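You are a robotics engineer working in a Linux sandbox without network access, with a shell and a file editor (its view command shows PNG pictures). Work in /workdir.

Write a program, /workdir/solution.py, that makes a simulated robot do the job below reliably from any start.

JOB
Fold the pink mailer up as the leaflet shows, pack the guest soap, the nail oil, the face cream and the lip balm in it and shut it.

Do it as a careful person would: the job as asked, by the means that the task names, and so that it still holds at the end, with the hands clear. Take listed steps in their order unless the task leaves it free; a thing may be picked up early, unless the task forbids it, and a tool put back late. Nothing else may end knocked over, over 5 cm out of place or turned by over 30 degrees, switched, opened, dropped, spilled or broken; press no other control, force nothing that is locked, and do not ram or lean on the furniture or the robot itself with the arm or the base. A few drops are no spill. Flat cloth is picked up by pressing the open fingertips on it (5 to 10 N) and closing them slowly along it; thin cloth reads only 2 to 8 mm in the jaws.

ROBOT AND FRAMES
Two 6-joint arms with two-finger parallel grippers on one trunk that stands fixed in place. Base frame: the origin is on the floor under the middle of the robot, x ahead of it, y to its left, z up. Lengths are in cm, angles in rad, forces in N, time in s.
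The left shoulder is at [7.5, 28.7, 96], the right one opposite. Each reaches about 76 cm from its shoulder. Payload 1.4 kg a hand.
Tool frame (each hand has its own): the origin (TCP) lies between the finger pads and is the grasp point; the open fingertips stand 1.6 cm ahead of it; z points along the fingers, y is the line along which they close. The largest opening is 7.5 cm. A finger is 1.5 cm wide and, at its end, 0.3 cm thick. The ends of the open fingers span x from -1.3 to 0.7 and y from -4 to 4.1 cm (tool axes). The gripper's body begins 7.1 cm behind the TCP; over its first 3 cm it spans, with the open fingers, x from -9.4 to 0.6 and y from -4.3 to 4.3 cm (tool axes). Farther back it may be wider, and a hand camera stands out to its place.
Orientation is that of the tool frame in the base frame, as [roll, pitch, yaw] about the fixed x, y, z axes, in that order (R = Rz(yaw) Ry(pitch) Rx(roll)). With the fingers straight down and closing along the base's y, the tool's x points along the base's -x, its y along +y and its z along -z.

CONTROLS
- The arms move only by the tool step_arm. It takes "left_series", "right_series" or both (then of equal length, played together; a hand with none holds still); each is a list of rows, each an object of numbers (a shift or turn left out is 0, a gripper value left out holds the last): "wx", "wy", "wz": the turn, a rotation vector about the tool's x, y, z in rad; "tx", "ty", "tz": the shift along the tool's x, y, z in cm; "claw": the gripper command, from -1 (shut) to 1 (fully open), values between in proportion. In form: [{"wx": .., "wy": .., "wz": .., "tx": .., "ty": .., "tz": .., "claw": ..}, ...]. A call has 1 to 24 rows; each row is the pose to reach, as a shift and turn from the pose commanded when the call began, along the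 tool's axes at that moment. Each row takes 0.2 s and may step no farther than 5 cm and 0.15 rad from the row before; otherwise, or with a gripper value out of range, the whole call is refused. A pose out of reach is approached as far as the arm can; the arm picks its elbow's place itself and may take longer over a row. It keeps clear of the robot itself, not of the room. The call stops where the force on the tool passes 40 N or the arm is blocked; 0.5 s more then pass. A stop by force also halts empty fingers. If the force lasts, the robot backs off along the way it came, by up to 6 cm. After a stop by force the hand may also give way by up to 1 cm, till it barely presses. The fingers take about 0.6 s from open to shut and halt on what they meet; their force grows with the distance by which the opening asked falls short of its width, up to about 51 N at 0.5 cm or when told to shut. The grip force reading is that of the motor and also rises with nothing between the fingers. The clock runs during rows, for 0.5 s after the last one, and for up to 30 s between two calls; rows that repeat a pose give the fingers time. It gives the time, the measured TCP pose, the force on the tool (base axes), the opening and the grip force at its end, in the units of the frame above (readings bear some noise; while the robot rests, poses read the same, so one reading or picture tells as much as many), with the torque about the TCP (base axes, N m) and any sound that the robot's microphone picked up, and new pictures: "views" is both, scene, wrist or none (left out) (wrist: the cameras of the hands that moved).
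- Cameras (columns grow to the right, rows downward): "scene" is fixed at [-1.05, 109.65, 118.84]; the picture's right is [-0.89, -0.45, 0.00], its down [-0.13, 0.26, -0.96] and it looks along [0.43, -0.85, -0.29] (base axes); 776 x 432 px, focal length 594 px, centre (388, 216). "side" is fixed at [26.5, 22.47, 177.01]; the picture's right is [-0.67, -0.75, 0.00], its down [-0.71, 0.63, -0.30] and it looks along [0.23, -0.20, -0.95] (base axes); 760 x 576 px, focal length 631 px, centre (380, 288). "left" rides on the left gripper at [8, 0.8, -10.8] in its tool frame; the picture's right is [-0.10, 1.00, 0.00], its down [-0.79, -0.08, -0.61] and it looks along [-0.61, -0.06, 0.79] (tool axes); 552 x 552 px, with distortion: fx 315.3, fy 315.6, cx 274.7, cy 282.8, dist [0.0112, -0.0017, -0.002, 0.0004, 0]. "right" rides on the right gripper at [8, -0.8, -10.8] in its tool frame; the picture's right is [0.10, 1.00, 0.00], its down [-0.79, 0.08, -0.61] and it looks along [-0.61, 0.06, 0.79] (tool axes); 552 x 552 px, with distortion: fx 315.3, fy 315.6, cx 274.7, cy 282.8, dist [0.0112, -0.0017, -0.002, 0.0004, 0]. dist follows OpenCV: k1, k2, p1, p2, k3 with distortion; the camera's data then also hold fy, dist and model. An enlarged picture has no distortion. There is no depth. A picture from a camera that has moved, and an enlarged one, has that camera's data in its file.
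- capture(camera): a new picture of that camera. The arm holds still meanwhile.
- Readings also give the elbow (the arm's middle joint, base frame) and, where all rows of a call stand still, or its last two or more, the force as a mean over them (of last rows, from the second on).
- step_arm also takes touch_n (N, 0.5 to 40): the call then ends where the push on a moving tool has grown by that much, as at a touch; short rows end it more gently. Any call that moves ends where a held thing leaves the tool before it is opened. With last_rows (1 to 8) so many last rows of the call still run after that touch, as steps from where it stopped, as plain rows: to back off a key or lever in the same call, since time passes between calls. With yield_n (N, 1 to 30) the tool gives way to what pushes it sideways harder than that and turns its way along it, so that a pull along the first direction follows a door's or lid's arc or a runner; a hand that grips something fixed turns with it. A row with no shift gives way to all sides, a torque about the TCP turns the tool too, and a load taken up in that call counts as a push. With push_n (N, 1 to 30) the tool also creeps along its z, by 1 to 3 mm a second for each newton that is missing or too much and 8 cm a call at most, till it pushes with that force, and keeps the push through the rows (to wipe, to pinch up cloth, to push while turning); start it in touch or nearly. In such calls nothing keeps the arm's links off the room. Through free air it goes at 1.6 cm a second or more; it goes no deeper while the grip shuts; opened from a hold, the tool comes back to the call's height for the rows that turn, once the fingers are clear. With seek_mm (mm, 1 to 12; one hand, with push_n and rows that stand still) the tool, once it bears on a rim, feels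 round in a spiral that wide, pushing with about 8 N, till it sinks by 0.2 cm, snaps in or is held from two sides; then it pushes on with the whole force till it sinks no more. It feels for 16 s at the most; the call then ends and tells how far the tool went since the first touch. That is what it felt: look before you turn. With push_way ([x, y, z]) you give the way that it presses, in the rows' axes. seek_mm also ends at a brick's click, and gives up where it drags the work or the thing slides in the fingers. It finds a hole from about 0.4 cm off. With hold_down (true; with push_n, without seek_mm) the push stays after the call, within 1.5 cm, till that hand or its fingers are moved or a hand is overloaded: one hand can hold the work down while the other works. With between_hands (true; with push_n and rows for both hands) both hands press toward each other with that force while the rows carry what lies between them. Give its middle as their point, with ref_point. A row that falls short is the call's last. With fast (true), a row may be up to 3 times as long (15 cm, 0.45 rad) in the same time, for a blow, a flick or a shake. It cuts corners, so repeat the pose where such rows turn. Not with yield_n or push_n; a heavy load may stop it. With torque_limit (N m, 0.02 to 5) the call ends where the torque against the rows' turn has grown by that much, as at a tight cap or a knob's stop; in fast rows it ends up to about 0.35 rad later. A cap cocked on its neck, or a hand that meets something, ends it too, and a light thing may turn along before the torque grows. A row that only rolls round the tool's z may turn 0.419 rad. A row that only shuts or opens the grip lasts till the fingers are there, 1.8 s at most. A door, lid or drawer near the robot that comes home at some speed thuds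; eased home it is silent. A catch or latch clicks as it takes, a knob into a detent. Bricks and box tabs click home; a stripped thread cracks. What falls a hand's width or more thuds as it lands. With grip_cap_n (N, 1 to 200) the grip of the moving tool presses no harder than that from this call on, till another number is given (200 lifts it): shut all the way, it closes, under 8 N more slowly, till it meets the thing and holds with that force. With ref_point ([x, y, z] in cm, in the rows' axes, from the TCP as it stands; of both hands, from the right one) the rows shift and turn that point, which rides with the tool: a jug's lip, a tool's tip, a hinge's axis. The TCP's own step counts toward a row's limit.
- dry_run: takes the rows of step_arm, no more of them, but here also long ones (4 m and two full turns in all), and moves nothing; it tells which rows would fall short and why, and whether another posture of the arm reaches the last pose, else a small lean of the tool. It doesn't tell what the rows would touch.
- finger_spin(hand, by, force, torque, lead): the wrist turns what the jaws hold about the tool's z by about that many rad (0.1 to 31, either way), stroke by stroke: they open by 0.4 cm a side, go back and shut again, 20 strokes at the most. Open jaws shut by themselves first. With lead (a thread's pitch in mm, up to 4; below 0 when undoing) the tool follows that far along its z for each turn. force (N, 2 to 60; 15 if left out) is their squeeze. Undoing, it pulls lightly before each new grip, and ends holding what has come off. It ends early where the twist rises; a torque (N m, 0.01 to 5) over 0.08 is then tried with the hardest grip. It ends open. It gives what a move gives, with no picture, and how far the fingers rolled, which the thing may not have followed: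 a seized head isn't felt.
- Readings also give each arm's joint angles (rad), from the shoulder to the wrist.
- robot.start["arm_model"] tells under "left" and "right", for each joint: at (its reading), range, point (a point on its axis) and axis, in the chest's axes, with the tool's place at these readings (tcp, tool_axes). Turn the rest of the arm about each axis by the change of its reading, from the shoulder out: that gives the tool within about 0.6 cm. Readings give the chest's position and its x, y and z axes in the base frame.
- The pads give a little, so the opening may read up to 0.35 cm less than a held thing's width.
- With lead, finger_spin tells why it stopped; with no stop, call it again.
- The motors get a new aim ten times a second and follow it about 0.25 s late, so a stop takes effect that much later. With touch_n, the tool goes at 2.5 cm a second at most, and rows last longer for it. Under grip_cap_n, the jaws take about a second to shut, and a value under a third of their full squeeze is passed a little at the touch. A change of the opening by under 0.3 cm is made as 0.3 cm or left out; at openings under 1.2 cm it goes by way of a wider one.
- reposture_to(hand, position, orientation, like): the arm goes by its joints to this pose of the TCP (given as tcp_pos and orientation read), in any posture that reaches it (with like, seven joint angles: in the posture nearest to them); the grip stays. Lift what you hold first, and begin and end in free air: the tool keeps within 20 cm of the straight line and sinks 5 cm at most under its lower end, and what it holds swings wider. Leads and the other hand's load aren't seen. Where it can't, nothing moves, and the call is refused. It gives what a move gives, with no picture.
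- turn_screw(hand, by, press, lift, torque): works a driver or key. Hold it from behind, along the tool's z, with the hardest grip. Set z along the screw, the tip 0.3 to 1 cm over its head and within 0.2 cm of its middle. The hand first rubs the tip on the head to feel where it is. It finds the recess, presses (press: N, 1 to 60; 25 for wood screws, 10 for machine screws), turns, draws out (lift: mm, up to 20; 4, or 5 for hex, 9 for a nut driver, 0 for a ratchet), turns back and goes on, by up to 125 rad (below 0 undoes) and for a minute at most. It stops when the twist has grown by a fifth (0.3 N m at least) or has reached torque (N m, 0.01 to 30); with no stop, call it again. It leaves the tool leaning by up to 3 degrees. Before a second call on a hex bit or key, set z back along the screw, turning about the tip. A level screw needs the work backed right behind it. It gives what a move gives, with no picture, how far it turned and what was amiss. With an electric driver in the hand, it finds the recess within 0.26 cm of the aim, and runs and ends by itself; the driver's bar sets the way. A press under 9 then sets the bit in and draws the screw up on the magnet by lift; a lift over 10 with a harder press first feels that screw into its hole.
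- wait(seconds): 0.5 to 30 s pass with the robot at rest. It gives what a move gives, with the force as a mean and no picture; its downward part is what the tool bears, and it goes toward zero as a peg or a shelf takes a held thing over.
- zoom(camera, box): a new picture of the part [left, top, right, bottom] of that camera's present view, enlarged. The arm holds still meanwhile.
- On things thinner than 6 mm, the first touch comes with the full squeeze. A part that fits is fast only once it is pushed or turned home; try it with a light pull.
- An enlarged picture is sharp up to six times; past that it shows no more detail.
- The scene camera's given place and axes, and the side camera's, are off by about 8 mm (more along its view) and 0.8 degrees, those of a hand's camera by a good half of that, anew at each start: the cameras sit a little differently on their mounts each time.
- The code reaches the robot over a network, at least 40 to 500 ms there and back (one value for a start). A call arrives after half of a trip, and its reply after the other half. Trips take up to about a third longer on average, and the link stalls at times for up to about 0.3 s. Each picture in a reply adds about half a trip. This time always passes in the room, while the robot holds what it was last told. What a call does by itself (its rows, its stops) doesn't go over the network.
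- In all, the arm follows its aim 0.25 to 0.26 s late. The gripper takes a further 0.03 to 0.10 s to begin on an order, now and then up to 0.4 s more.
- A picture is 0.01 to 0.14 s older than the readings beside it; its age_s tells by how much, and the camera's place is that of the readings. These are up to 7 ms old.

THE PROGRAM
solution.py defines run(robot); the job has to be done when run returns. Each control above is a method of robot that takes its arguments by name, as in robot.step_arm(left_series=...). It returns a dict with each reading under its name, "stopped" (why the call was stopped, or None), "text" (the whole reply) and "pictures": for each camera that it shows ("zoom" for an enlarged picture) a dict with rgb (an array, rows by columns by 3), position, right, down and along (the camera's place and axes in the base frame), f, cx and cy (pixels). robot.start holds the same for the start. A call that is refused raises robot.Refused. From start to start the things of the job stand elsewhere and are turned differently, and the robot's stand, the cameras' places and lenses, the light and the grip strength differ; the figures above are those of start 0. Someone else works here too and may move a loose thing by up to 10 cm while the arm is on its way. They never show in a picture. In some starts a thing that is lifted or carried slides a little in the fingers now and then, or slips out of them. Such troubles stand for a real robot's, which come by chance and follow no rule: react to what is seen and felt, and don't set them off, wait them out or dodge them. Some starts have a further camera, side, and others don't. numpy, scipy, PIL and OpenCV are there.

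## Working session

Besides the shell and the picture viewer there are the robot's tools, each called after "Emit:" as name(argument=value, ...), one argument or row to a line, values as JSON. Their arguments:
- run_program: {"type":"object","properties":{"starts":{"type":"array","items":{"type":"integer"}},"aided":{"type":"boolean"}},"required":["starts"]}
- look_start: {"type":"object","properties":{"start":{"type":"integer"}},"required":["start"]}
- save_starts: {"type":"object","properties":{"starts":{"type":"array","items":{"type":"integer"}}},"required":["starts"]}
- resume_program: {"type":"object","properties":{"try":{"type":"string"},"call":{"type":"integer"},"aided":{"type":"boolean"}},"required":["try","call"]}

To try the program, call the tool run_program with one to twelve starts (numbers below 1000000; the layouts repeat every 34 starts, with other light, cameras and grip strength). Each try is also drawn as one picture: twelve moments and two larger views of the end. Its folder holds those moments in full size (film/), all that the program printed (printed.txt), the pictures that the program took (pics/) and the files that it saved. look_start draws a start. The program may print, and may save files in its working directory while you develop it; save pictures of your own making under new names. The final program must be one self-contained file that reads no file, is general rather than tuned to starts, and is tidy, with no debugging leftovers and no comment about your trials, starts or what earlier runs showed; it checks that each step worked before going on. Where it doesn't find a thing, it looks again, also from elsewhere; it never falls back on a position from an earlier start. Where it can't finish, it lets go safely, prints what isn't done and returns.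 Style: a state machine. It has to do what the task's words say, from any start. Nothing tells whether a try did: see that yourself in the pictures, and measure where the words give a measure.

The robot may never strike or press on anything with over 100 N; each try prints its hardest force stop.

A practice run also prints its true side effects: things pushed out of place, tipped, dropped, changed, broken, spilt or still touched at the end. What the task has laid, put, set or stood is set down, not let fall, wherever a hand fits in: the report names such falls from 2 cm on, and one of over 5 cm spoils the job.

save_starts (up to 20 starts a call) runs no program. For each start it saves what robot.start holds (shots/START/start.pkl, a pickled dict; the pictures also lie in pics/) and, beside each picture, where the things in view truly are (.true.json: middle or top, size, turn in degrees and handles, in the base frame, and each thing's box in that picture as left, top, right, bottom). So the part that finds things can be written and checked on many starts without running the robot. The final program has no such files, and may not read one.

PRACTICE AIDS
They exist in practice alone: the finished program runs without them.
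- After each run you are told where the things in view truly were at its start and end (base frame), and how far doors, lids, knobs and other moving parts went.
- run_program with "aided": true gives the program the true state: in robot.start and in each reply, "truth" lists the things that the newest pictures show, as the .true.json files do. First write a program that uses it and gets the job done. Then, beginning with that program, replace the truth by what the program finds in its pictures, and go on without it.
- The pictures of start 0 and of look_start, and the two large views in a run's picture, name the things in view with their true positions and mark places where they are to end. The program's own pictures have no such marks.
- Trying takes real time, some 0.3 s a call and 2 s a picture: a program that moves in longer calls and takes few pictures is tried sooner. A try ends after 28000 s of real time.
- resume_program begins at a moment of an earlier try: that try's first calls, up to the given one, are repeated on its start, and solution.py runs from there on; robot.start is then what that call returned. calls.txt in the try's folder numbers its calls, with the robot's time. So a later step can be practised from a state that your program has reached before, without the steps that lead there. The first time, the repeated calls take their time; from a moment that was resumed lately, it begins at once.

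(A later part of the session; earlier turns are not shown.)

```bash
cd /workdir && cat src/d_room.py src/h_bench.py
```

```text
# ---------------------------------------------------------------- keeping clear

def _hand_balls():
    """Balls that cover a hand: x, y, z and radius in the tool frame, and the finger (-1, 0, 1) that carries each."""
    finger = ((0.15, 0.15, (0.45, -0.45)), (1.0, 0.25, (0.35, -1.1)), (2.0, 0.35, (0.25, -0.75, -1.75)),
              (3.0, 0.52, (0.1, -1.1, -2.3)), (4.0, 0.75, (-0.15, -1.5, -2.95)), (5.5, 1.1, (-0.5, -2.5, -4.5)),
              (7.0, 1.4, (-0.8, -3.2, -5.6, -8.0)))
    balls = [(x, side * radius, TIP - back, radius, side) for back, radius, xs in finger for x in xs
             for side in (-1, 1)]
    balls += [(x, y, -8.3, 1.5, 0) for x in (-1, -4.4, -7.8) for y in (-2.9, 0, 2.9)]
    balls += [(-4.4, 0, -12, 3.0, 0), (-4.4, 0, -16.6, 3.3, 0), (8.7, 0, -11.7, 1.7, 0), (5.5, 0, -11.5, 1.0, 0),
              (2.5, 0, -11.5, 1.0, 0)]
    return np.array(balls)


HAND_BALLS = _hand_balls()
WRIST_BALLS = np.array([(6.7, 0, -7.6, 3.7), (6.4, 0, -4.5, 3.2)])
FOREARM_BALLS = np.array([(25, 0, 5.7, 5.2), (20.5, 0, 5.8, 5.2), (15, 0, 5, 5.7), (9, 0, 4.5, 6.8), (2.5, 0, 4.5, 8.4),
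                          (-0.5, 0, 0, 6.8)])
UPPER_BALLS = np.array([(0, 0, 0, 6), (0, 0, 7, 5), (0, 0, 13, 4.5), (0, 0, 19, 4.5)])
BALL_RADII = np.r_[HAND_BALLS[:, 3], WRIST_BALLS[:, 3], FOREARM_BALLS[:, 3], UPPER_BALLS[:, 3]]
BEHIND_TIP = np.r_[TIP - HAND_BALLS[:, 2], [20] * len(WRIST_BALLS), [30] * len(FOREARM_BALLS), [60] * len(UPPER_BALLS)]


def hand_balls(pose, opening):
    return apply(pose, HAND_BALLS[:, :3] + np.asarray(opening, float)[..., None, None] / 2 * HAND_BALLS[:, 4:] * EY)


def arm_balls(model, q, opening):
    """The middles of the balls that cover an arm."""
    links = model.links(q)
    return np.concatenate([hand_balls(links[5], opening), apply(links[3], WRIST_BALLS[:, :3]),
                           apply(links[2], FOREARM_BALLS[:, :3]), apply(links[1], UPPER_BALLS[:, :3])], -2)


def _outer_balls():
    """Enough of the balls to tell how near two arms are."""
    middles, chosen = hand_balls(np.eye(4), WIDE), []
    for k in np.argsort(-HAND_BALLS[:, 3], kind='stable'):
        if all(np.linalg.norm(middles[k] - middles[j]) + HAND_BALLS[k, 3] - HAND_BALLS[j, 3] > 2.5 for j in chosen):
            chosen.append(k)
    return np.r_[chosen, 0, 1, len(HAND_BALLS):len(BALL_RADII)]


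OUTER_BALLS = _outer_balls()


def gap_between(balls, others):
    """For each posture of one arm, its smallest gap to the other arm in any of its postures."""
    balls, others = balls[..., OUTER_BALLS, :], others[..., OUTER_BALLS, :].reshape(-1, 3)
    radii = BALL_RADII[OUTER_BALLS]
    apart = np.unique(np.round(others / 1.5) @ [1e6, 1e3, 1] + np.resize(radii, len(others)) / 10, return_index=True)[1]
    others, other_radii = others[apart], radii[apart % len(radii)]
    distance = in_batches(lambda some: (cdist(some, others) - other_radii).min(1), balls.reshape(-1, 3))
    return (distance.reshape(balls.shape[:-1]) - radii).min(-1)


def grid_cells(points):
    cell = np.round(np.nan_to_num(points[..., :2]) - GRID[0, 0, :2])
    cell = np.clip(cell, 0, np.array(GRID.shape[:2]) - 1).astype(int)
    return cell[..., 0], cell[..., 1]


class Room:
    """What stands on and around the table, as heights over its grid."""

    def __init__(self):
        self.body_front = 16.6
        self.free = np.zeros(GRID.shape[:2], bool)
        self.set_heights(np.where(GRID[..., 0] > 64, 30.0, 3.5))

    def set_heights(self, heights, goods=()):
        self.heights = heights
        heights = np.max([heights] + [np.where(good.beside(GRID) < 0.5, 3.0, -5) for good in goods], 0)
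        self.near = np.array([cv2.dilate(heights.astype(np.float32), disc(radius)) for radius in range(11)])

    def gaps(self, balls):
        """How far each ball is above what lies under it."""
        under = self.near[(np.ceil(BALL_RADII + 0.6).astype(int), *grid_cells(balls))]
        return np.where(BEHIND_TIP > 30, np.inf, balls[..., 2] - BALL_RADII - TABLE - under)

    def body_gap(self, balls):
        """For each posture of an arm, its smallest gap to the robot's platform, its mast and its own upper arm."""
        x, y, z = np.moveaxis(balls, -1, 0)
        slack = np.select([BEHIND_TIP > 30, BEHIND_TIP == 30], [99, 0.8])
        platform = np.hypot(np.maximum(x - self.body_front, 0), np.maximum(z - 90, 0)) + slack
        shoulder, upward = balls[..., -4:-3, :], unit(balls[..., -1:, :] - balls[..., -4:-3, :])
        along = np.clip(((balls - shoulder) * upward).sum(-1, keepdims=True), 0, UPPER_ARM)
        upper_arm = np.where(BEHIND_TIP < 30, np.linalg.norm(balls - shoulder - along * upward, axis=-1) - 5.5, 99)
        return (np.min([np.hypot(x + 1, y) - 4, platform, upper_arm], 0) - BALL_RADII).min(-1)

    def inset(self, places):
        """For each place, how far the mailer's base would be from the table's front edge."""
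        return self.depth[grid_cells(apply(on_table(places), OUTLINES[0]))].min(-1)

    def conflicts(self, mailer, places, margin=2, overhang=4.0):
        """For each place, how many points of the mailer would meet something there or lack the table's support."""
        points = apply(on_table(places) @ inv(mailer.pose), mailer.points()[::5])
        meets = points[..., 2] < TABLE + 1.2 * self.near[(margin, *grid_cells(points))] - 1
        meets |= (points[..., 0] < 17) & (points[..., 2] > 81)
        return meets.sum(-1) + 20 * (self.inset(places) < -overhang)

    def takes(self, mailer, places):
        """For each place, whether the mailer can lie there with room to spare."""
        return in_batches(lambda some: self.conflicts(mailer, some, 3, 1.0), places) == 0

    def survey(self, views, mailer):
        """Maps the bare table, its front edge and the board from views of the flat blank and its surroundings."""
        blank = panel_at(apply(inv(mailer.pose), GRID)) != 255
        beside = grown(blank, 2) & ~blank
        table, wood = np.zeros((2, *blank.shape))
        for view in views:
            patches, count = ndimage.label(view.bare)
            pixels = view.project(GRID)[0]
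            patches = ndimage.map_coordinates(patches, [pixels[..., 1], pixels[..., 0]], order=0)
            table += (patches > 0) & (np.bincount(patches[beside], minlength=count + 1) > 8)[patches]
            wood += view.from_above(view.wood)
        rows = np.flatnonzero((table > 0).any(0))
        ys, nearest = GRID[0, rows, 1], GRID[(table[:, rows] > 0).argmax(0), 0, 0]
        slopes, starts = np.meshgrid(np.arange(-0.35, 0.35, 0.005), np.arange(12, 45, 0.25))
        behind = nearest - starts[..., None] - slopes[..., None] * ys
        best = ((np.abs(behind) < 0.7).sum(-1) - (behind < -1).sum(-1)).argmax()
        self.depth = GRID[..., 0] - starts.flat[best] - slopes.flat[best] * GRID[..., 1] + 1.0
        self.free = ~grown(~grown((table > 0) | blank, 2), 2) & (self.depth > 0)
        border = grown(self.free, 4) & (self.depth >= 0) & (self.depth < 5)
        self.free |= border & ~grown(opened((wood > 0.5) & (self.depth > 3), 2), 2)
        low = self.free | (self.depth < 28) | grown(ndimage.binary_fill_holes(grown(opened(wood > 0.5, 1), 1)), 3)
        board = ndimage.gaussian_filter(1.0 * ((wood > 0.5) & (self.depth > 2) & ~self.free), 5)
        self.board = GRID.reshape(-1, 3)[np.argmax(board * ndimage.uniform_filter(1.0 * self.free, 45)**2)]
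        heights = np.minimum(3.5 + 2 * ndimage.distance_transform_edt(~low), 30)
        self.set_heights(np.where(self.depth < 0, -5, np.where(self.free, 0, heights)))


# ---------------------------------------------------------------- working on the mailer

PARKED = {'left': np.array([-0.7, -0.25, 1.7, 1.3, np.pi / 2, 0]),
          'right': np.array([-0.2, -0.25, 1.7, 1.3, np.pi / 2, 0])}


class Bench:
    """Carries out strokes on the mailer and keeps track of it."""

    def __init__(self, rig, mailer):
        self.rig = rig
        self.mailer = self.seen = mailer
        self.loose, self.fixed, self.attempts = [], {}, collections.defaultdict(list)
        self.holder, self.held, self.leaving = None, None, None

    def shapes(self, hand):
        """What a hand keeps clear of: the mailer as it should be and, unless that cannot be, as it was last seen."""
        possible = (self.seen.distance(self.rig.arms[hand].balls()) - BALL_RADII).min() > 1
        return [self.mailer, self.seen] if possible and self.holder is None else [self.mailer]

    def turn_to_mailer(self, hand, distance, earlier):
        """Brings a hand's camera to see the mailer, and above all its loose panels, from a new side."""
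        panels = RIM_PANEL[::5]
        points = apply(self.mailer.frames()[panels], RIM_POINT[::5, None])[:, 0]
        weights = np.where(np.isin(np.array(NAMES)[panels], self.loose), 3.0, 1.0)
        middle = np.average(points, 0, weights)

        def rate(cameras):
            eyes = cameras[:, :3, 3]
            shown = self.rig.in_sight(cameras, points, [self.mailer])
            alike = np.max([unit(eyes - middle) @ unit(eye - middle) for eye in [*earlier, middle]], 0)
            steep = unit(eyes - middle)[:, 2]
            return shown @ weights / weights.sum() - np.abs(steep - 0.83) - 1.5 * np.maximum(alike - 0.75, 0)

        self.rig.face(hand, middle, distance, self.shapes(hand), rate)
        arm = self.rig.arms[hand]
        return arm.model.camera(arm.q)[:3, 3]

    def look(self):
        """Finds the mailer's place and shape with both hands' cameras."""
        self.let_go()
        eyes = []
        for distance, enough in ((31, 0.72), (38, 0.65), (46, 0.6), (33, 0.55)):
            for hand in sorted(SIDE, key=lambda hand: self.rig.arms[hand].pose[2, 3]):
                eyes.append(self.turn_to_mailer(hand, distance, eyes))
            views = [self.rig.view(hand) for hand in SIDE]
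            guesses = [self.mailer, self.seen]
            guesses += [shape.changed(lying='back') for shape in guesses if 10 < shape['back'] < 50]
            if self.seen['front'] < 20:
                guesses += [self.seen.changed({'back': back}, lying=lying) for back in (10, 22, 35)
                            for lying in ('base', 'back')]
            guesses = [relocated(guess, views) for guess in guesses]
            guess = max(guesses, key=lambda shape: agreement(shape, views, 2))
            found = fit_shape(guess, views, self.loose, self.fixed)
            if shown_share(found, views) > enough:
                hidden = [f'{side} {part}' for side in SIDE if found.rolled(side) for part in FLAP[1:]]
                self.mailer = self.seen = found.changed({name: LATCHED[name] for name in hidden}, lying=found.lying)
                self.loose = []
                return
        raise Trouble('the mailer is not to be seen')

    def confirm(self, hand):
        """Checks with a hand that has come near that the mailer still lies where it was seen."""
        views = [self.rig.view(hand)]
        found = relocated(self.mailer, views)
        moved = np.linalg.norm((found.place - self.mailer.place) * [1, 1, 8])
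        if moved > 1.5 and agreement(found, views, 4) > agreement(self.mailer, views, 4) + 30:
            self.mailer = found
            raise Trouble('the mailer has been moved')

    def rows(self, hand, poses, openings, forces):
        q = self.rig.arms[hand].model.joints(poses)
        q = q + yielding(hand, q, forces)
        return np.c_[q, np.broadcast_to(openings, len(q))]

    def follow(self, hand, poses, openings, forces=np.zeros((1, 3))):
        """Moves a hand along poses at which it pushes with these forces; a holding hand braces against them."""
        paths = {hand: self.rows(hand, poses, openings, forces)}
        if self.holder == OTHER[hand] and np.abs(forces).max() > 0:
            pose, opening, force = (part[-1:] for part in self.held)
            paths[self.holder] = self.rows(self.holder, pose, opening, force - 0.7 * sliding(forces))
        self.rig.play(paths)

    def park(self, hand):
        if self.holder == hand:
            self.let_go()
        if np.abs(self.rig.arms[hand].aim - PARKED[hand]).max() > 0.01:
            self.rig.travel(hand, PARKED[hand], things=self.shapes(hand))

    def approach(self, hand, poses, openings, park=True):
        """Brings a hand to the first of these poses, with the other hand out of the way of them all."""
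        arm, other = self.rig.arms[hand], self.rig.arms[OTHER[hand]]
        q = arm.model.joints(poses)
        if park and self.holder is None and gap_between(arm_balls(arm.model, q, openings), other.balls()).min() < 6:
            self.park(other.hand)
        self.rig.travel(hand, q[0], np.ravel(openings)[0], self.shapes(hand))

    def reach(self, stroke, hand, way):
        self.approach(hand, self.mailer.pose @ np.array([key.pose[way] for key in stroke.keys]),
                      np.array([key.opening[way] for key in stroke.keys]))

    def placed(self, legs):
        """The poses, openings and forces of legs of a stroke, in the robot's frame."""
        poses, openings, forces = map(np.concatenate, zip(*legs))
        return self.mailer.pose @ poses, openings, forces @ self.mailer.pose[:3, :3].T

    def let_go(self):
        hand, self.holder = self.holder, None
        if hand is not None:
            self.follow(hand, *self.leaving)

    def back_off(self):
        """Takes the hands out of the mailer, along their fingers, from wherever a move has ended."""
        for hand, arm in self.rig.arms.items():
            gap = min((shape.distance(arm.balls()) - BALL_RADII).min() for shape in (self.mailer, self.seen))
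            if hand != self.holder and gap < 1.5:
                opening = min(arm.jaws + 2, WIDE) if arm.jaws < 1.5 else arm.jaws
                rows = self.rows(hand, arm.pose @ shift(z=-np.r_[0, 0, 0, 0:8]), opening, 0 * EZ)
                gaps = self.rig.room.body_gap(arm_balls(arm.model, rows[:, :6], opening))
                rows = rows[np.logical_and.accumulate((joint_room(rows[:, :6]) > 0) & (gaps >= min(gaps[0], 0.5)))]
                if len(rows):
                    with contextlib.suppress(Trouble):
                        self.rig.play({hand: rows})
        with contextlib.suppress(Trouble):
            self.let_go()

    def make(self, stroke, plan):
        if plan.hold is not None:
            self.work(plan.hold[0], OTHER[plan.hand], plan.hold[1])
        self.work(stroke, plan.hand, plan.way)
        for sequel in stroke.sequels:
            hand, posture = OTHER[plan.hand], self.rig.arms[plan.hand].balls()
            scores, ways = Planner(self.rig, sequel).beside(hand, self.mailer.place, posture[None])
            if np.isfinite(scores[0]):
                self.work(sequel, hand, ways[0])

    def work(self, stroke, hand, way):
        self.reach(stroke, hand, way)
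        if self.holder is None:
            self.confirm(hand)
        self.play(stroke, hand, way)

    def play(self, stroke, hand, way):
        """Goes through a stroke's keys, up to its pause; at steered ones, the hand is led on by as much as it lags."""
        legs, lead, last_lead = [], np.zeros(3), np.zeros(3)
        last = stroke.pause or len(stroke.keys) - 1
        swings = np.ptp([key.shape.angles for key in stroke.keys], axis=0)
        self.loose += [name for name, swing in zip(NAMES, swings) if swing > 0 and name not in self.loose]
        for k, key in enumerate(stroke.keys[1:last + 1], 1):
            legs.append(stroke.leg(way, k))
            held = stroke.keys[min(k + 1, last)].held
            if k == last or held != key.held or key.dwell or key.steered:
                poses, openings, forces = self.placed(legs)
                lead, ramp = lead * key.steered, len(legs[0][0])
                leads = np.linspace(last_lead, lead, ramp + 1)[np.minimum(np.arange(len(poses)) + 1, ramp)]
                self.follow(hand, shift(*leads.T) @ poses, openings, forces)
                self.mailer = key.shape.changed(place=self.mailer.place, lying=key.shape.lying)
                legs, last_lead = [], lead
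            if key.pinched and self.rig.arms[hand].jaws < 0.1:
                raise Trouble(f'the {hand} hand has missed the card')
            if key.dwell or key.steered:
                lag = self.lag(hand, poses[-1], forces[-1], lead)
                lead = capped(lead + 0.7 * lag * key.steered, 2.0)
                if key.dwell > 3 and lag @ unit(forces[-1]) > 0.2:
                    last_lead = lead = last_lead + min(lag @ unit(forces[-1]), 1.2) * unit(forces[-1])
                    self.follow(hand, shift(*lead) @ poses[-1:], openings[-1:], forces[-1:])
                if key.dwell >= 1:
                    self.rig.wait(key.dwell - 0.5)
                if key.home and self.lag(hand, poses[-1], forces[-1], lead) @ unit(forces[-1]) > 0.7:
                    raise Trouble('the card does not go home')
            if held != key.held:
                self.park(OTHER[hand])
        if stroke.pause:
            if self.holder is not None:
                self.park(self.holder)
            self.holder, self.held = hand, (shift(*last_lead) @ poses, openings, forces)
            self.leaving = self.placed([stroke.leg(way, k) for k in range(last + 1, len(stroke.keys))])

    def lag(self, hand, pose, force, lead):
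        """How far a hand that is led on is short of a pose; it must have met the card about there."""
        lag = tip_of(pose) - tip_of(self.rig.arms[hand].loaded_pose(force))
        misses = np.array([lag, lag + lead])
        if np.linalg.norm(misses, axis=1).min() > 2.5 or (misses @ unit(force)).max() < -1.6:
            raise Trouble(f'the {hand} hand has lost the card')
        return lag

    def slide_paths(self, goal):
        """Series of places over which the mailer gets to a goal without meeting anything."""
        room, start = self.rig.room, self.mailer.place
        allowed = room.conflicts(self.mailer, start)
        for attempt in range(200):
            stops = start + np.r_[0, np.sort(self.rig.random.random(2)), 1][:, None] * (goal - start)
            stops[1:3] += self.rig.random.normal([-5, 3, 0], [4, 6, 0.1], (2, 3)) * min(attempt / 30, 1)
            size = np.linalg.norm(np.diff(stops, axis=0) * [1, 1, 20], axis=1)
            path = subdivided(stops, np.ceil(size / 1.5))
            if (room.conflicts(self.mailer, path) <= (allowed + 2) * (np.arange(len(path)) < 3)).all():
                yield path

    def slides(self, goals):
        """Paths to the goals, best first, and then paths that go only part of the way."""
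        for share, goal in itertools.product((1.0, 0.55, 0.3), goals[:6]):
            for path in itertools.islice(self.slide_paths(goal), 3):
                yield np.r_[[self.mailer.place], path[:int(np.ceil(share * len(path)))]]

    def carry(self, goals):
        """Takes the mailer by its front wall toward one of the goals."""
        stroke = taking_front(self.mailer, self.rig.random).leave()
        planner = Planner(self.rig, stroke)
        for path in self.slides(goals if len(planner.ways) else []):
            places, clear, grips = shift(z=0.3) @ on_table(path), planner.poses[:, :1], planner.poses[:, 2:3]
            poses = np.concatenate([places[0] @ clear, places[::3] @ grips, places[-1] @ clear], 1)
            choices = []
            for hand, arm in self.rig.arms.items():
                q = arm.model.joints(poses)
                balls = arm_balls(arm.model, q, 3.5)
                card = self.mailer.distance(apply(self.mailer.pose @ inv(places[::3]), balls[:, 1:-1])) - BALL_RADII
                gaps = np.minimum(planner.room_gaps(balls).min(1), card[..., BEHIND_TIP >= 20].min((1, 2)))
                jumps = np.abs(np.diff(q, axis=1)).max((1, 2))
                scores = worth([ease(q).min(1) / 0.2, gaps / 1.5, 1.5 - jumps]) + planner.merits
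                choices.append((scores.max(), hand, scores.argmax()))
            score, hand, row = max(choices)
            if np.isfinite(score):
                way, leaving, stroke.keys = planner.ways[row], stroke.keys[2:], stroke.keys[:3]
                self.park(OTHER[hand])
                self.approach(hand, poses[row], 3.5)
                self.confirm(hand)
                self.play(stroke, hand, way)
                self.follow(hand, places @ grips[row], 0.0)
                self.mailer, stroke.keys = self.mailer.changed(place=path[-1]), leaving
                self.play(stroke, hand, way)
                return True
        return False

    def _draggers(self, hand, path, count=300):
        """Ways for shut fingertips to ride on the mailer along a path: their scores, points, poses and balls."""
        rig, model = self.rig, self.rig.arms[hand].model
        inner = FACE_POINT[cdist(FACE_POINT, RIM_POINT[RIM_CUT]).min(1) > 2]
        points = rig.random.permutation(inner)[:count] + CARD * EZ
        if self.fixed:
            points = spot(rig.random.uniform(-4, 4, count), rig.random.choice([-9, 9], count), 6.1)
        points = points[self.mailer.distance(apply(self.mailer.pose, points)) < 0.3]
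        tips = np.swapaxes(apply(on_table(path), points), 0, 1)
        bearing = np.arctan2(tips[..., 1] - 30 * SIDE[hand], tips[..., 0] - 6) / DEG
        reach = np.hypot(tips[..., 1] - 30 * SIDE[hand], tips[..., 0] - 6).max(1, keepdims=True)
        pitch = rig.random.uniform(-25, 5, reach.shape) - np.interp(reach, [44, 52, 66], [0, 8, 40])
        pitch = np.broadcast_to(np.maximum(pitch, -56), bearing.shape)
        poses = hand_pose(tips.reshape(-1, 3), bearing.ravel(), 0, pitch.ravel()).reshape(*bearing.shape, 4, 4)
        q = model.joints(poses)
        balls = arm_balls(model, q, 0.0)
        card = self.mailer.distance(apply(self.mailer.pose @ inv(on_table(path)), balls)) - BALL_RADII
        room = np.minimum(np.where(BEHIND_TIP < 6, 9, np.minimum(card, rig.room.gaps(balls))).min(-1),
                          rig.room.body_gap(balls)).min(1)
        scores = worth([ease(q, 0.7).min(1) / 0.2, room / 1.5, (rig.room.depth[grid_cells(tips)].min(1) - 1.5) / 2])
        return [part[np.isfinite(scores)][:60] for part in (scores, points, poses, balls)]

    def drag(self, goals):
        """Both hands press lightly on the mailer and slide it toward one of the goals."""
        for path in self.slides(goals):
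            left, right = (self._draggers(hand, path) for hand in SIDE)
            scores = left[0][:, None] + right[0] + worth([(cdist(left[1], right[1]) - 12) / 12])
            for i, j in np.transpose(np.unravel_index(np.argsort(-scores, None), scores.shape))[:300]:
                if np.isfinite(scores[i, j]) and all(gap_between(a, b) > 3 for a, b in zip(left[3][i], right[3][j])):
                    self._slide({'left': left[2][i], 'right': right[2][j]}, path[-1])
                    return True
        return False

    def pull(self):
        """The left hand alone slides the mailer by its middle, if it lies too far out for the right one."""
        place = self.mailer.place
        for path in self.slides([place + [x, -9, 0] for x in (-4, 0, 3) if place[1] > 24]):
            scores, points, poses, _ = self._draggers('left', path)
            if len(scores):
                off_middle = np.linalg.norm(points - FACE_POINT.mean(0), axis=1)
                self._slide({'left': poses[np.argmax(scores - off_middle / 10)]}, path[-1])
                return True
        return False

    def _slide(self, tracks, goal):
        paths = {}
        self.park('right')
        for hand, track in tracks.items():
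            self.approach(hand, shift(z=3) @ track[:1], 0.0, park=False)
            pull = 3.3 * unit(np.gradient(track[:, :3, 3], axis=0)) - 5 * EZ
            landing = shift(z=[2, 1.2, 0.6, 0.2, 0, 0, 0])
            pressing = np.outer([0, 0, 0, 0, 0, 2.5, 5], -EZ)
            poses = np.r_[landing @ track[0], track, landing[::-1] @ track[-1], [shift(z=3.5) @ track[-1]]]
            paths[hand] = self.rows(hand, poses, 0.0, np.r_[pressing, pull, pressing[::-1], [0 * EZ]])
        self.confirm('left')
        self.rig.play(paths)
        self.mailer = self.mailer.changed(place=goal)

    def move(self, goals):
        """Tells whether the mailer could be moved toward one of the goals."""
        lying = self.mailer.lying
        moved = bool(goals) and (self.mailer['front'] > 45 and self.carry(goals) or self.drag(goals) or self.pull())
        if moved:
            self.look()
        if self.mailer.lying != lying:
            raise Trouble('the mailer has tipped')
        return moved

    def prepare(self, stroke, least):
        """A plan for a stroke; or None, after moving the mailer to where the hands can work better."""
        planner = Planner(self.rig, stroke)
        plan = planner.plan(self.mailer.place)
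        if plan is None or plan.score < least:
            goals = [other.place for other in planner.other_places() if plan is None or other.score > plan.score + 0.4]
            if self.move(goals):
                return None
        return plan

    def perform(self, design, *details):
        """Makes a stroke and looks at what has come of it."""
        for least in (-0.9, -1.2, -1.6, -np.inf, -np.inf):
            stroke = design(self.mailer, self.rig.random, *details)
            stroke.shun(self.attempts[design, details])
            plan = self.prepare(stroke, least - 0.3 * len(stroke.sequels))
            if plan is not None:
                self.attempts[design, details].append((plan.hand, stroke.attitudes()[plan.way]))
                self.make(stroke, plan)
                return self.look()
        raise Trouble('the hands cannot get at the mailer')
```

```bash
cd /workdir && cat src/g_plan.py src/j_job.py
```

```text
# ---------------------------------------------------------------- planning

HOLD_TWIST = 13.0  # N cm that a hold bears for each cm between its fingers
MOST_GIVE = 21.5  # an arm that is told to go farther than this beyond what it presses on counts as blocked


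def sliding(forces):
    """What is left of pushes on the card after the friction that they cause themselves."""
    level = forces * [1, 1, 0]
    return unit(level) * np.maximum(np.linalg.norm(level, axis=-1) + 0.4 * np.minimum(forces[..., 2], 0), 0)[..., None]


def worth(margins):
    """Rates margins that are scaled so that 1 is plenty; any that is used up rules a choice out."""
    margins = np.nan_to_num(np.array(np.broadcast_arrays(*margins)), nan=-1.0)
    return np.where(margins.min(0) > 0, -(np.maximum(1 - margins, 0)**2).sum(0), -np.inf)


@dataclasses.dataclass
class Plan:
    """A hand and a way for a stroke, and the stroke and way with which the other hand holds the card."""
    score: float
    place: np.ndarray
    hand: str
    way: int
    hold: tuple


class Planner:
    """Chooses among the ways of one stroke, wherever the mailer lies."""

    def __init__(self, rig, stroke):
        self.rig, self.room, self.stroke, self.held = rig, rig.room, stroke, stroke.keys[0].held
        merits = worth([stroke.gaps / 1.2]) - stroke.costs
        self.ways = np.argsort(-merits)[:min(np.isfinite(merits).sum(), 3000)]
        self.merits = merits[self.ways]
        self.poses, self.openings, self.forces = (
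            np.stack([getattr(key, part)[self.ways] for key in stroke.keys], 1)
            for part in ('pose', 'opening', 'force'))
        self.sequels = [Planner(rig, sequel) for sequel in stroke.sequels]

    def hold(self):
        return self.stroke.holding(self.stroke)

    def room_gaps(self, balls):
        """Gaps to the room and the robot; the fingers may touch the bare table, but not at its edge."""
        gaps, heights = self.room.gaps(balls), balls[..., 2] - BALL_RADII - TABLE
        touching = (gaps >= heights - 0.01) & (gaps > -0.1) & (BEHIND_TIP < 6)
        at_edge = (np.abs(self.room.depth[grid_cells(balls)]) < 2) & (heights < 0.15)
        return np.minimum(np.select([at_edge, touching], [-1.0, 9.0], gaps).min(-1), self.room.body_gap(balls))

    def wrist_gaps(self, balls, place, keys):
        """Gaps between the card and the wrist or forearm, which are given for each of these keys."""
        behind = (BEHIND_TIP >= 20) & (BEHIND_TIP <= 30)
        balls = apply(self.stroke.mailer.pose @ inv(on_table(place)), balls[..., behind, :])
        gaps = [(key.shape.distance(balls[:, k]) - BALL_RADII[behind]).min(1) for k, key in enumerate(keys)]
        return np.min(gaps, 0) + 0.5

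    def _workers(self, hand, place, most):
        """The best ways for a hand on its own: their scores, numbers and balls."""
        model, count = self.rig.arms[hand].model, len(self.stroke.keys)
        merits = self.merits + self.stroke.suits[hand][self.ways]
        rows = np.flatnonzero(np.isfinite(merits))
        for key in (0, -1, count // 3, 2 * count // 3):
            rows = rows[ease(model.joints(on_table(place) @ self.poses[rows, key])) > 0.04]
        rows = rows[:20 * most]
        q = model.joints(on_table(place) @ self.poses[rows])
        told = q + yielding(hand, q, self.forces[rows] @ on_table(place)[:3, :3].T)
        room = np.minimum(ease(q), joint_room(told) + 0.03).min(1)
        good = (room > 0.04) & (np.abs(np.diff(q, axis=1)).max((1, 2)) < 1.5)
        rows, room = rows[good], room[good]
        balls, told = (arm_balls(model, angles[good], self.openings[rows]) for angles in (q, told))
        gaps = np.min([self.room_gaps(balls).min(1), self.room.body_gap(told).min(1),
                       self.wrist_gaps(balls, place, self.stroke.keys)], 0)
        scores = worth([room / 0.2, gaps / 1.5]) + merits[rows]
        held = [key.held for key in self.stroke.keys]
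        return [(scores[k], rows[k], np.r_[balls[k, held], told[k, held]])
                for k in np.argsort(-scores)[:most] if np.isfinite(scores[k])]

    def _holders(self, hand, place, most):
        """Holds that a hand can take on its own: their scores, ways and balls."""
        model, first, last = self.rig.arms[hand].model, self.hold.keys[0], self.hold.keys[self.hold.pause]
        ways = np.flatnonzero(self.hold.gaps > 0.3)[:3000]
        above, poses = on_table(place) @ first.pose[ways], on_table(place) @ last.pose[ways]
        room = np.minimum(*(ease(model.joints(ends), 0.6) for ends in (above, shift(z=-3) @ poses)))
        supported = self.room.depth[grid_cells(poses[:, :3, 3])] > 1 + last.opening[ways] / 2
        rows = np.flatnonzero((room > 0.02) & supported)
        rows = rows[np.argsort(-np.minimum(room[rows], 0.2), kind='stable')[:most]]
        ways, q = ways[rows], model.joints(poses[rows])
        told, openings = q + yielding(hand, q, last.force[ways]), last.opening[ways]
        balls, room = arm_balls(model, q, openings), np.fmin(room[rows], joint_room(told))
        keys = self.stroke.keys[::2]
        gaps = np.minimum(self.hold.gaps[ways], self.wrist_gaps(np.repeat(balls[:, None], len(keys), 1), place, keys))
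        pressed = arm_balls(model, told, openings)
        give = np.linalg.norm(pressed[:, 0] - balls[:, 0], axis=1)
        margins = [room / 0.2, self.room_gaps(balls) / 1.5, gaps / 2.0, (self.room.body_gap(pressed) - 0.5) / 2.5,
                   (MOST_GIVE - give) / 4]
        return worth(margins) - self.hold.costs[ways], ways, balls

    def plan(self, place, effort=12):
        """The best plan with the mailer at a place, or None."""
        best = None
        for hand in SIDE:
            workers = self._workers(hand, place, effort)
            if workers and self.held:
                hold_scores, holds, hold_balls = self._holders(OTHER[hand], place, 25 * effort)
                poses, openings = (getattr(self.hold.keys[self.hold.pause], part)[holds]
                                   for part in ('pose', 'opening'))
                if not np.isfinite(hold_scores).any():
                    continue
            if workers and self.sequels:
                workers = self._with_sequels(hand, place, workers)
            for score, row, balls in workers:
                hold = None
                if best is not None and score < best.score:
                    break
                if self.held:
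                    levers = self.poses[row, :, :3, 3] - poses[:, None, :3, 3]
                    twists = np.abs(np.cross(levers, sliding(self.forces[row]))[..., 2]).max(1)
                    strain = twists / (HOLD_TWIST * np.maximum(openings, 2))
                    scores = hold_scores + 0.6 * worth([1 - strain])
                    scores[gap_between(hold_balls, balls[len(balls) // 2]) < 1.5] = -np.inf
                    free = np.isfinite(scores)
                    scores[free] += worth([(gap_between(hold_balls[free], balls) - 1.5) / 3])
                    score, hold = score + scores.max(), (self.hold, holds[scores.argmax()])
                if np.isfinite(score) and (best is None or score > best.score):
                    best = Plan(score, place, hand, self.ways[row], hold)
        if best is not None:
            best.score -= 0.35 * max(self.stroke.inset - self.room.inset(place), 0)
        return best

    def beside(self, hand, place, postures):
        """For each posture (as balls) in which the other arm may stay, the score and number of a hand's best way."""
        workers = self._workers(hand, place, 40)
        if not workers:
            return np.full(len(postures), -np.inf), [None] * len(postures)
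        scores = np.array([score + worth([(gap_between(postures, balls) - 1.5) / 3]) for score, _, balls in workers])
        return scores.max(0), [self.ways[workers[k][1]] for k in scores.argmax(0)]

    def _with_sequels(self, hand, place, workers):
        """The ways of a hand, rated also by the worst stroke that the other hand is to make beside it."""
        postures = np.array([balls[self.stroke.pause] for _, _, balls in workers])
        worst = np.min([sequel.beside(OTHER[hand], place, postures)[0] for sequel in self.sequels], 0)
        rated = [(score + 0.5 * extra, row, balls)
                 for (score, row, balls), extra in zip(workers, worst) if np.isfinite(extra)]
        return sorted(rated, key=lambda worker: -worker[0])

    def other_places(self, wanted=8):
        """Plans with the mailer moved to where there is room for it, the best first."""
        mailer, random, room = self.stroke.mailer, self.rig.random, self.room
        places = random.uniform([24, -4, -130 * DEG], [54, 36, 150 * DEG], (5000, 3))
        places = places[room.takes(mailer, places)]
        costs = (np.abs(places[:, 2] - mailer.place[2]) / 5 + np.abs(places[:, 2] - 20 * DEG) / 8
                 + np.linalg.norm(places[:, :2] - mailer.place[:2], axis=1) / 150
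                 + np.linalg.norm(places[:, :2] - [34, 4], axis=1) / 80)
        plans = []
        for k in np.argsort(costs + random.uniform(0, 0.3, len(costs)))[:500]:
            plan = self.plan(places[k], 4)
            if plan is not None:
                plans.append((plan.score - costs[k], plan))
                if sum(plan.score > -0.6 for _, plan in plans) + len(plans) / 5 > wanted:
                    break
        return [plan for _, plan in sorted(plans, key=lambda entry: -entry[0])]


# ---------------------------------------------------------------- the job

PATIENCE = 25  # how often a state may be entered
SURVEYED = np.array([(45, 15, TABLE), (55, -15, TABLE), (66, 18, TABLE), (48, 52, TABLE), (30, 22, TABLE)])


class Survey:
    """Finds the flat blank, calibrates both arms on it and maps the table."""

    def __init__(self, rig):
        self.rig = rig
        self.calibration = Calibration({hand: arm.model for hand, arm in rig.arms.items()})
        self.views = [rig.view('right')]

    def take_view(self, hand):
        view = self.rig.view(hand)
        self.calibration.add(view)
        view.keep_masks_only()
        self.views.append(view)

    def circle_blank(self, hand, wanted):
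        """Views the blank from postures that differ as much as they can."""
        arm = self.rig.arms[hand]
        middle = apply(on_table(self.calibration.places[-1]), 5 * EX[None])[0]
        postures, used = self.rig.viewpoints(hand, middle, 27, wanted=200), [arm.aim]
        while self.calibration.count(hand) < wanted:
            if len(used) > 3 * wanted:
                raise Trouble(f'the {hand} camera does not show the blank well')
            used.append(postures[cdist(postures, used, w=[1, 1, 1, 1, 1, 0.36]).min(1).argmax()])
            self.rig.travel(hand, used[-1], WIDE, margin=3)
            self.take_view(hand)

    def carry_out(self):
        """Returns the mailer."""
        rig = self.rig
        rig.travel('right', PARKED['right'])
        self.take_view('left')
        for target in SURVEYED:
            with contextlib.suppress(Trouble):
                rig.face('left', target, 48)
                self.take_view('left')
        if not self.calibration.views:
            raise Trouble('the flat mailer is not to be seen')
        self.circle_blank('left', self.calibration.count('left') + 7)
        rig.travel('left', PARKED['left'])
        self.circle_blank('right', 8)
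        rig.face('right', np.array([45, -22, TABLE]), 48)
        self.take_view('right')
        for view in self.views:
            view.pose = rig.arms[view.hand].model.camera(view.q, view.way)
        mailer = Mailer(self.calibration.places[-1])
        rig.room.survey(self.views, mailer)
        return mailer


class Job:
    """The state machine. A state returns the next one if its work is seen to be done, and else does a piece of it."""

    def __init__(self, robot):
        self.rig = Rig(robot)
        self.bench = self.packer = None
        self.folds, self.mends, self.pinches = (collections.Counter() for _ in range(3))
        self.latched, self.last_stroke = set(), {}

    @property
    def mailer(self):
        return self.bench.mailer

    def folded(self, name, angle, design, *details):
        """Tells whether a crease rests at an angle, and else folds it once more; each fold makes a little less do."""
        if self.mailer[name] >= angle - 3 * min(self.folds[name], 4):
            return True
        self.bench.perform(design, *details)
        self.folds[name] += 1
        return False

    def on_base(self):
        """Tells whether the mailer lies on its base, and else puts it there."""
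        return self.mailer.lying == 'base' or self.bench.perform(setting_down)

    def mend(self, loose):
        """Tells whether a panel is in the way of rolling these sides, and puts it right, twice at the most."""
        for side in loose:
            outer, wing, flat = f'{side} outer', f'{side} wing', 16 if side == loose[-1] else 9
            for name, amiss, stroke in ((outer, self.mailer[outer] < 16, (tilting, side, 60)),
                                        (wing, self.mailer[wing] > flat, (flattening_wing, side))):
                if amiss and self.mends[name] < 2:
                    self.mends[name] += 1
                    self.bench.perform(*stroke)
                    return True
        return False

    def work_side(self, design, side):
        stroke, self.last_stroke[side] = (design, self.mailer.rolled(side)), None
        self.bench.perform(design, side)
        self.last_stroke[side] = stroke

    def pressed(self, side):
        return self.last_stroke.get(side) == (pressing_ridge, self.mailer.rolled(side))

    def seated(self, side):
        """Tells whether a rolled side is home, and else presses it, or pinches it if its tabs have not clicked."""
        if not self.pressed(side):
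            return self.work_side(pressing_ridge, side)
        if side in self.latched or self.pinches[side] == 2:
            return True
        self.pinches[side] += 1
        return self.work_side(rolling_side, side)

    def survey(self):
        self.bench = Bench(self.rig, Survey(self.rig).carry_out())
        self.packer = Packer(self.bench)
        return self.break_creases

    def break_creases(self):
        if all(self.mailer[wall] > BROKEN for wall in WALLS):
            return self.raise_front
        if BROKEN < self.mailer['front'] < 55:
            return self.bench.perform(raising_front, 130, 5)
        return self.bench.perform(turning_page)

    def raise_front(self):
        return self.on_base() and self.folded('front', 78, raising_front, 143, 20) and self.raise_back

    def raise_back(self):
        return self.on_base() and self.folded('back', 74, raising_back, 143, 20) and self.fold_ears

    def fold_ears(self):
        return all(self.folded(name, 79, folding_ear, name, 143, 10)
                   for name in NAMES if 'ear' in name) and self.bend_sides

    def bend_sides(self):
        return all(self.folded(f'{side} outer', 20, tilting, side, 60) for side in SIDE) and self.roll_sides

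    def roll_sides(self):
        """Both sides are rolled in one go; one that springs open is pressed and then rolled again."""
        mailer = self.mailer
        rolled = set(filter(mailer.rolled, SIDE))
        loose = sorted(set(SIDE) - rolled, key=lambda side: (mailer.curled(side), mailer[f'{side} wing'], side))
        self.latched = rolled if self.rig.clicks >= 2 * len(rolled) else self.latched & rolled
        for side in loose:
            self.pinches[side] = 0
        if not all(map(self.seated, sorted(rolled, key=lambda side: (side in self.latched, side)))) or self.mend(loose):
            return None
        if len(loose) == 2:
            self.last_stroke.clear()
            return self.bench.perform(rolling_sides, loose[1])
        if loose:
            sprung = mailer.curled(loose[0]) and not self.pressed(loose[0])
            return self.work_side(pressing_ridge if sprung else rolling_side, loose[0])
        self.bench.fixed = LATCHED
        self.bench.mailer = self.bench.seen = mailer.changed(LATCHED)
        return self.pack_goods

    def pack_goods(self):
        left = [good for good in self.packer.goods if not good.packed]
        return self.packer.pack(left[0]) if left else self.fold_tuck

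    def fold_tuck(self):
        return self.folded('tuck', 46, folding_tuck, 100, 8) and self.fold_wings

    def fold_wings(self):
        return all(self.folded(f'{side} wing', 89, folding_wing, side, 155, 8) for side in SIDE) and self.shut_lid

    def shut_lid(self):
        if self.mailer['lid'] < 72:
            self.folds['lid'] = 0
            return self.bench.perform(shutting)
        return self.folded('lid', 85 if self.folds['lid'] else np.inf, pressing_lid) and self.clear_hands

    def clear_hands(self):
        for hand in SIDE:
            self.bench.park(hand)
        return self.finished

    def finished(self):
        print('The mailer is folded, packed and shut.')

    def give_up(self, state, trouble):
        if self.bench is not None:
            with contextlib.suppress(Trouble):
                self.bench.back_off()
                self.clear_hands()
        undone = ['the mailer is not folded up'] * (self.bench is None or not self.bench.fixed)
        undone += [f'the {good.name} is not packed'
                   for good in (self.packer.goods if self.packer else list_goods()) if not good.packed]
        undone += ['the hands are not parked' if state == self.clear_hands else 'the mailer is not shut']
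        print(f'Stopped at {state.__name__} ({trouble}): {"; ".join(undone)}.')

    def run(self):
        state, visits, trouble = self.survey, 0, None
        while state != self.finished:
            if visits == PATIENCE:
                return self.give_up(state, trouble or 'it does not come right')
            try:
                if trouble and self.bench is not None:
                    self.bench.back_off()
                    self.bench.look()
                following, trouble = state(), None
            except (Trouble, self.rig.robot.Refused, ValueError, IndexError) as error:
                following, trouble = None, error
            state, visits = (following, 0) if following else (state, visits + 1)
        return self.finished()


def run(robot):
    Job(robot).run()
```

```bash
cd /workdir && sed -n 1,135p src/c_vision.py; cat dev/off.py dev/ld.py
```

```text
# ---------------------------------------------------------------- seeing

def disc(radius):
    return cv2.getStructuringElement(cv2.MORPH_ELLIPSE, (2 * radius + 1, 2 * radius + 1))


def grown(mask, radius):
    return cv2.dilate(mask.astype(np.uint8), disc(radius)) > 0


def opened(mask, radius):
    return cv2.morphologyEx(mask.astype(np.uint8), cv2.MORPH_OPEN, disc(radius)) > 0


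def sample(image, pixels, outside=0.0):
    """Reads an image between its pixels."""
    if pixels.size == 0:
        return np.zeros(pixels.shape[:-1] + image.shape[2:], np.float32)
    chart = pixels.reshape(len(pixels), -1, 2).astype(np.float32)
    read = cv2.remap(np.asarray(image, np.float32), chart, None, cv2.INTER_LINEAR, borderValue=[outside] * 3)
    return read.reshape(pixels.shape[:-1] + image.shape[2:])


def tints(rgb):
    """Red against green, blue against green, and brightness."""
    smooth = cv2.GaussianBlur(rgb.astype(np.float32), (0, 0), 1.0) + 2
    return np.log(smooth[..., 0] / smooth[..., 1]), np.log(smooth[..., 2] / smooth[..., 1]), smooth.mean(2)


class WhiteBalance:
    """Takes a camera's colour cast from the grey table, which fills most of its pictures."""

    def __init__(self):
        self.counts = np.zeros((30, 50))

    def correct(self, rgb):
        red, blue, light = tints(rgb)
        lit = (light > 90) & (light < 235)
        self.counts += np.histogram2d(red[lit], blue[lit], self.counts.shape, [[-0.17, 0.13], [-0.25, 0.25]])[0]
        i, j = np.unravel_index(cv2.GaussianBlur(self.counts, (0, 0), 1.5).argmax(), self.counts.shape)
        return rgb * np.exp([0.165 - 0.01 * i, 0, 0.245 - 0.01 * j]).astype(np.float32)


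class View:
    """A hand camera's picture, without distortion and colour cast, and the camera's true pose."""

    def __init__(self, picture, balance, hand, q, way, pose, robot_balls):
        self.hand, self.q, self.way, self.pose = hand, q, way, pose
        self.focal = picture['f']
        self.centre = np.array([picture['cx'], picture['cy']]) - 0.5
        plain = np.array([[self.focal, 0, self.centre[0]], [0, self.focal, self.centre[1]], [0, 0, 1]])
        lens, distortion = plain.copy(), np.array(picture.get('dist', np.zeros(5)))
        lens[1, 1] = picture.get('fy', self.focal)
        rgb = cv2.undistort(np.ascontiguousarray(picture['rgb']), lens, distortion, None, plain)
        self.rgb = balance.correct(rgb)
        self.smooth = cv2.GaussianBlur(self.rgb, (0, 0), 0.7)
        red, blue, light = tints(self.rgb)
        robot = np.zeros(light.shape, np.uint8)
        for pixel, depth, radius in zip(*self.project(robot_balls[:, :3]), robot_balls[:, 3]):
            if depth > 3:
                cv2.circle(robot, tuple(int(c) for c in pixel), int(self.focal * radius / depth), 1, -1)
        self.pink = (red > 0.12) & (blue > -0.1) & (blue < 0.75 * red) & (light > np.where(robot, 65, 30))
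        self.wood = (red > 0.06) & (blue < -0.17) & (light > 60)
        self.hidden = grown((opened((light < 80) & ~self.pink, 4) | (rgb.max(2) == 0) | (robot > 0)) & ~self.pink, 3)
        even = ndimage.gaussian_gradient_magnitude(np.log(light), 1.2) < 0.018
        self.bare = opened((np.abs(red) < 0.09) & (np.abs(blue) < 0.11) & even & ~self.hidden, 2)
        self.evidence = np.where(self.pink, 1.0, self.hidden - 1.0)[::2, ::2].copy()

    def keep_masks_only(self):
        self.rgb = self.smooth = None

    def project(self, points):
        local = (points - self.pose[:3, 3]) @ self.pose[:3, :3]
        return local[..., :2] / np.maximum(local[..., 2:], 0.01) * self.focal + self.centre, local[..., 2]

    def on_level(self, pixels, height):
        """Where the rays through these pixels meet a level plane."""
        rays = np.c_[(pixels - self.centre) / self.focal, np.ones(len(pixels))] @ self.pose[:3, :3].T
        return self.pose[:3, 3] + rays * (height - self.pose[2, 3]) / np.minimum(rays[:, 2:], -1e-3)

    def from_above(self, image, outside=0.0):
        """The image laid on the table's grid."""
        return sample(image, self.project(GRID)[0], outside)


GRID = np.stack(np.meshgrid(np.arange(0.0, 105), np.arange(-70.0, 85), [TABLE], indexing='ij'), -1)[:, :, 0]


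def find_flat_blank(views):
    """The place of the flat blank that fits the pink in the views best, and the share of it that is seen."""
    pink = sum(view.from_above(view.pink) for view in views)
    seen = sum(1 - view.from_above(view.hidden, 1.0) for view in views)
    evidence = np.pad((2 * pink - seen) / np.maximum(seen, 1), 29).astype(np.float32)
    patch = np.stack(np.meshgrid(np.arange(-29.0, 30), np.arange(-29.0, 30), [0.0], indexing='ij'), -1)[:, :, 0]
    best = (-1.0, None)
    for yaw in np.arange(-180, 180, 3) * DEG:
        shape = (panel_at(patch @ turn(EZ, yaw)[:3, :3]) != 255).astype(np.float32)
        score = cv2.matchTemplate(evidence, shape, cv2.TM_CCORR) / shape.sum()
        cell = np.unravel_index(score.argmax(), score.shape)
        if score[cell] > best[0]:
            best = (score[cell], np.array([*GRID[cell][:2], yaw]))
    return best[1], best[0]


def card_hits(frames, eye, points):
    """For each panel, at which fraction of the way from the eye to each point the ray meets it; inf if not."""
    back = inv(frames)
    start, end = apply(back, eye[None]), apply(back, points)
    fraction = start[..., 2] / (start[..., 2] - end[..., 2] + 1e-9)
    meets = panel_at(start + fraction[..., None] * (end - start)) == np.arange(len(frames))[:, None]
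    return np.where(meets & (fraction > 0), fraction, np.inf)


class Edges:
    """The points of the mailer's edges that a view should show."""

    def __init__(self, mailer, view):
        self.frames = mailer.frames()
        eye = view.pose[:3, 3]
        frames = self.frames[RIM_PANEL]
        point = apply(frames, RIM_POINT[:, None])[:, 0]
        outward, normal = np.einsum('nij,nj->ni', frames[:, :3, :3], RIM_OUT), frames[:, :3, 2]
        across = unit(np.cross(point - eye, np.cross(normal, outward)))
        across *= np.sign((across * outward).sum(1))[:, None]
        normal = normal * np.sign(((eye - point) * normal).sum(1))[:, None]
        point = point + CARD / 2 * np.where(RIM_CUT[:, None], normal, across)
        pixel, depth = view.project(point)
        cut = RIM_CUT & (-CARD * (across * normal).sum(1) * view.focal > 1.5 * depth)
        shown = (depth > 3) & (sample(view.hidden, pixel, 1.0) < 0.01)
        point, across, pixel, depth, panel, cut = (a[shown] for a in (point, across, pixel, depth, RIM_PANEL, cut))
        reach = np.linalg.norm(point - eye, axis=1)
        inside = card_hits(self.frames, eye, point - 0.12 * across)
        inside[panel, np.arange(len(panel))] = np.inf
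import glob,sys,time
for f in sorted(glob.glob('/workdir/src/[a-j]_*.py'))+['/workdir/dev/dbg.py']: exec(compile(open(f).read(),f,'exec'))
def load_view(f,bal=None):
    d=pickle.load(open(f,'rb')); p=dict(d['pic']); p['rgb']=cv2.imdecode(p['rgb'],-1); b=WhiteBalance(); b.counts=d['counts'].copy()
    o=d['other']; own=d['own'] if 'own' in d else apply(d['pose']@inv(MODELS[d['hand']].camera(d['q'])),arm_balls(MODELS[d['hand']],d['q'],d['jaws']))
    v=View(p,b,d['hand'],d['q'],d['way'],d['pose'],np.r_[np.c_[own,BALL_RADII+.35][BEHIND_TIP<10],np.c_[o,BALL_RADII[:len(o)]+.5]]); v.d=d; v.name=f.split('/')[-1][4:-4]; return v
def load_views(run,pat='*'): return [load_view(f) for f in sorted(glob.glob(f'/workdir/runs/{run}/view{pat}.pkl'))]
def models(n=0):
    st=pickle.load(open(f'/workdir/shots/{n}/start.pkl','rb')); return {h:Arm(h,st).model for h in SIDE}
def sheet(ims,cols,name='sheet'):
    ims=[np.clip(i,0,255).astype(np.uint8) for i in ims]; ims+= [0*ims[0]]*(-len(ims)%cols)
    cv2.imwrite(f'/workdir/pics/{name}.png',np.vstack([np.hstack(ims[i:i+cols]) for i in range(0,len(ims),cols)])[...,::-1])
def overlay(v,m,k=1):
    im=cv2.resize(np.clip(v.rgb,0,255).astype(np.uint8),None,fx=k,fy=k); e=Edges(m,v)
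    for p,o in zip(e.pixel,e.outline): cv2.circle(im,tuple(np.round(((p+.5)*k-.5)*8).astype(int).tolist()),6,(0,255,0) if o else (0,0,255),-1,cv2.LINE_AA,3)
    return im
MODELS=models()
log.echo=True
def load_looks(pat):
    """[(name, truth-seeded mailer, [view files])]"""
    out=[]
    for r in sorted(glob.glob(f'/workdir/runs/{pat}')):
        last=None
        for f in sorted(glob.glob(r+'/true*.pkl')):
            d=pickle.load(open(f,'rb')); g=glob.glob(f.replace('true','view')[:-4]+'?.pkl')
            if not g: continue
            if last is None or (d['place']!=last).any() or int(f[-7:-4])>n+5: out.append((r[14:]+':'+f[-7:-4],Mailer(d['place'],d['angles']),[]))
            out[-1][2].append(g[0]); last=d['place']; n=int(f[-7:-4])
    return out
def shape_text(m): return brief({k:m[k] for k in NAMES})
def look(run,n):
    d=pickle.load(open(f'/workdir/runs/{run}/look{n:03d}.pkl','rb'))
    fs=sorted(glob.glob(f'/workdir/runs/{run}/view*.pkl'),key=lambda f:int(f.split('view')[-1][:-5])); fs=[f for f in fs if int(f.split('view')[-1][:-5])<=n][-2:]
    def M(x): return Mailer(x['place'],x['angles'],x['lying'])
    return d,[load_view(f) for f in fs],M(d['exp']),M(d['seen']),M(d['found'])
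# exec this: load(run_start, n) gives a job without a robot (offline planning)
import glob,sys,os
exec(compile(''.join(open(f).read() for f in sorted(glob.glob('/workdir/src/[a-j]_*.py'))+['/workdir/dev/dbg.py','/workdir/dev/x.py']),'sol','exec')); log.echo=True
def load(run,n=None):
    f=sorted(glob.glob(f'/workdir/runs/{run}/ck*.txt'))[0] if n is None else f'/workdir/runs/{run}/ck{n:03d}.txt'
    d=pickle.loads(zlib.decompress(base64.b85decode(open(f).read()))); job=_unflat(d['job'],{}); rig=job.rig
    rig.random=np.random.default_rng(1); rig.room.depth=rig.room.depth.astype(float); rig.room.set_heights(rig.room.heights.astype(float)); rig.room.__dict__.setdefault('body_front',16.6)
    job.bench.attempts=collections.defaultdict(list); rig.robot=type('R',(),dict(n=0,t=0,twin=1))(); DEV['job']=job; return job
def room_pic(job,extra=()):
    r=job.rig.room; im=cv2.applyColorMap(np.clip((r.heights+5)*7,0,255).astype(np.uint8),cv2.COLORMAP_JET); im=cv2.resize(im,None,fx=4,fy=4,interpolation=cv2.INTER_NEAREST)
    for m,c in [(job.bench.mailer,(255,0,255))]+[(m,(255,255,255)) for m in extra]:
        for F,o in zip(m.frames(),OUTLINES): cv2.polylines(im,[np.round((apply(F,o)[:,1::-1]+[70.5,.5])*4).astype(np.int32)],True,c)
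    return np.ascontiguousarray(im[::-1,::-1])
```

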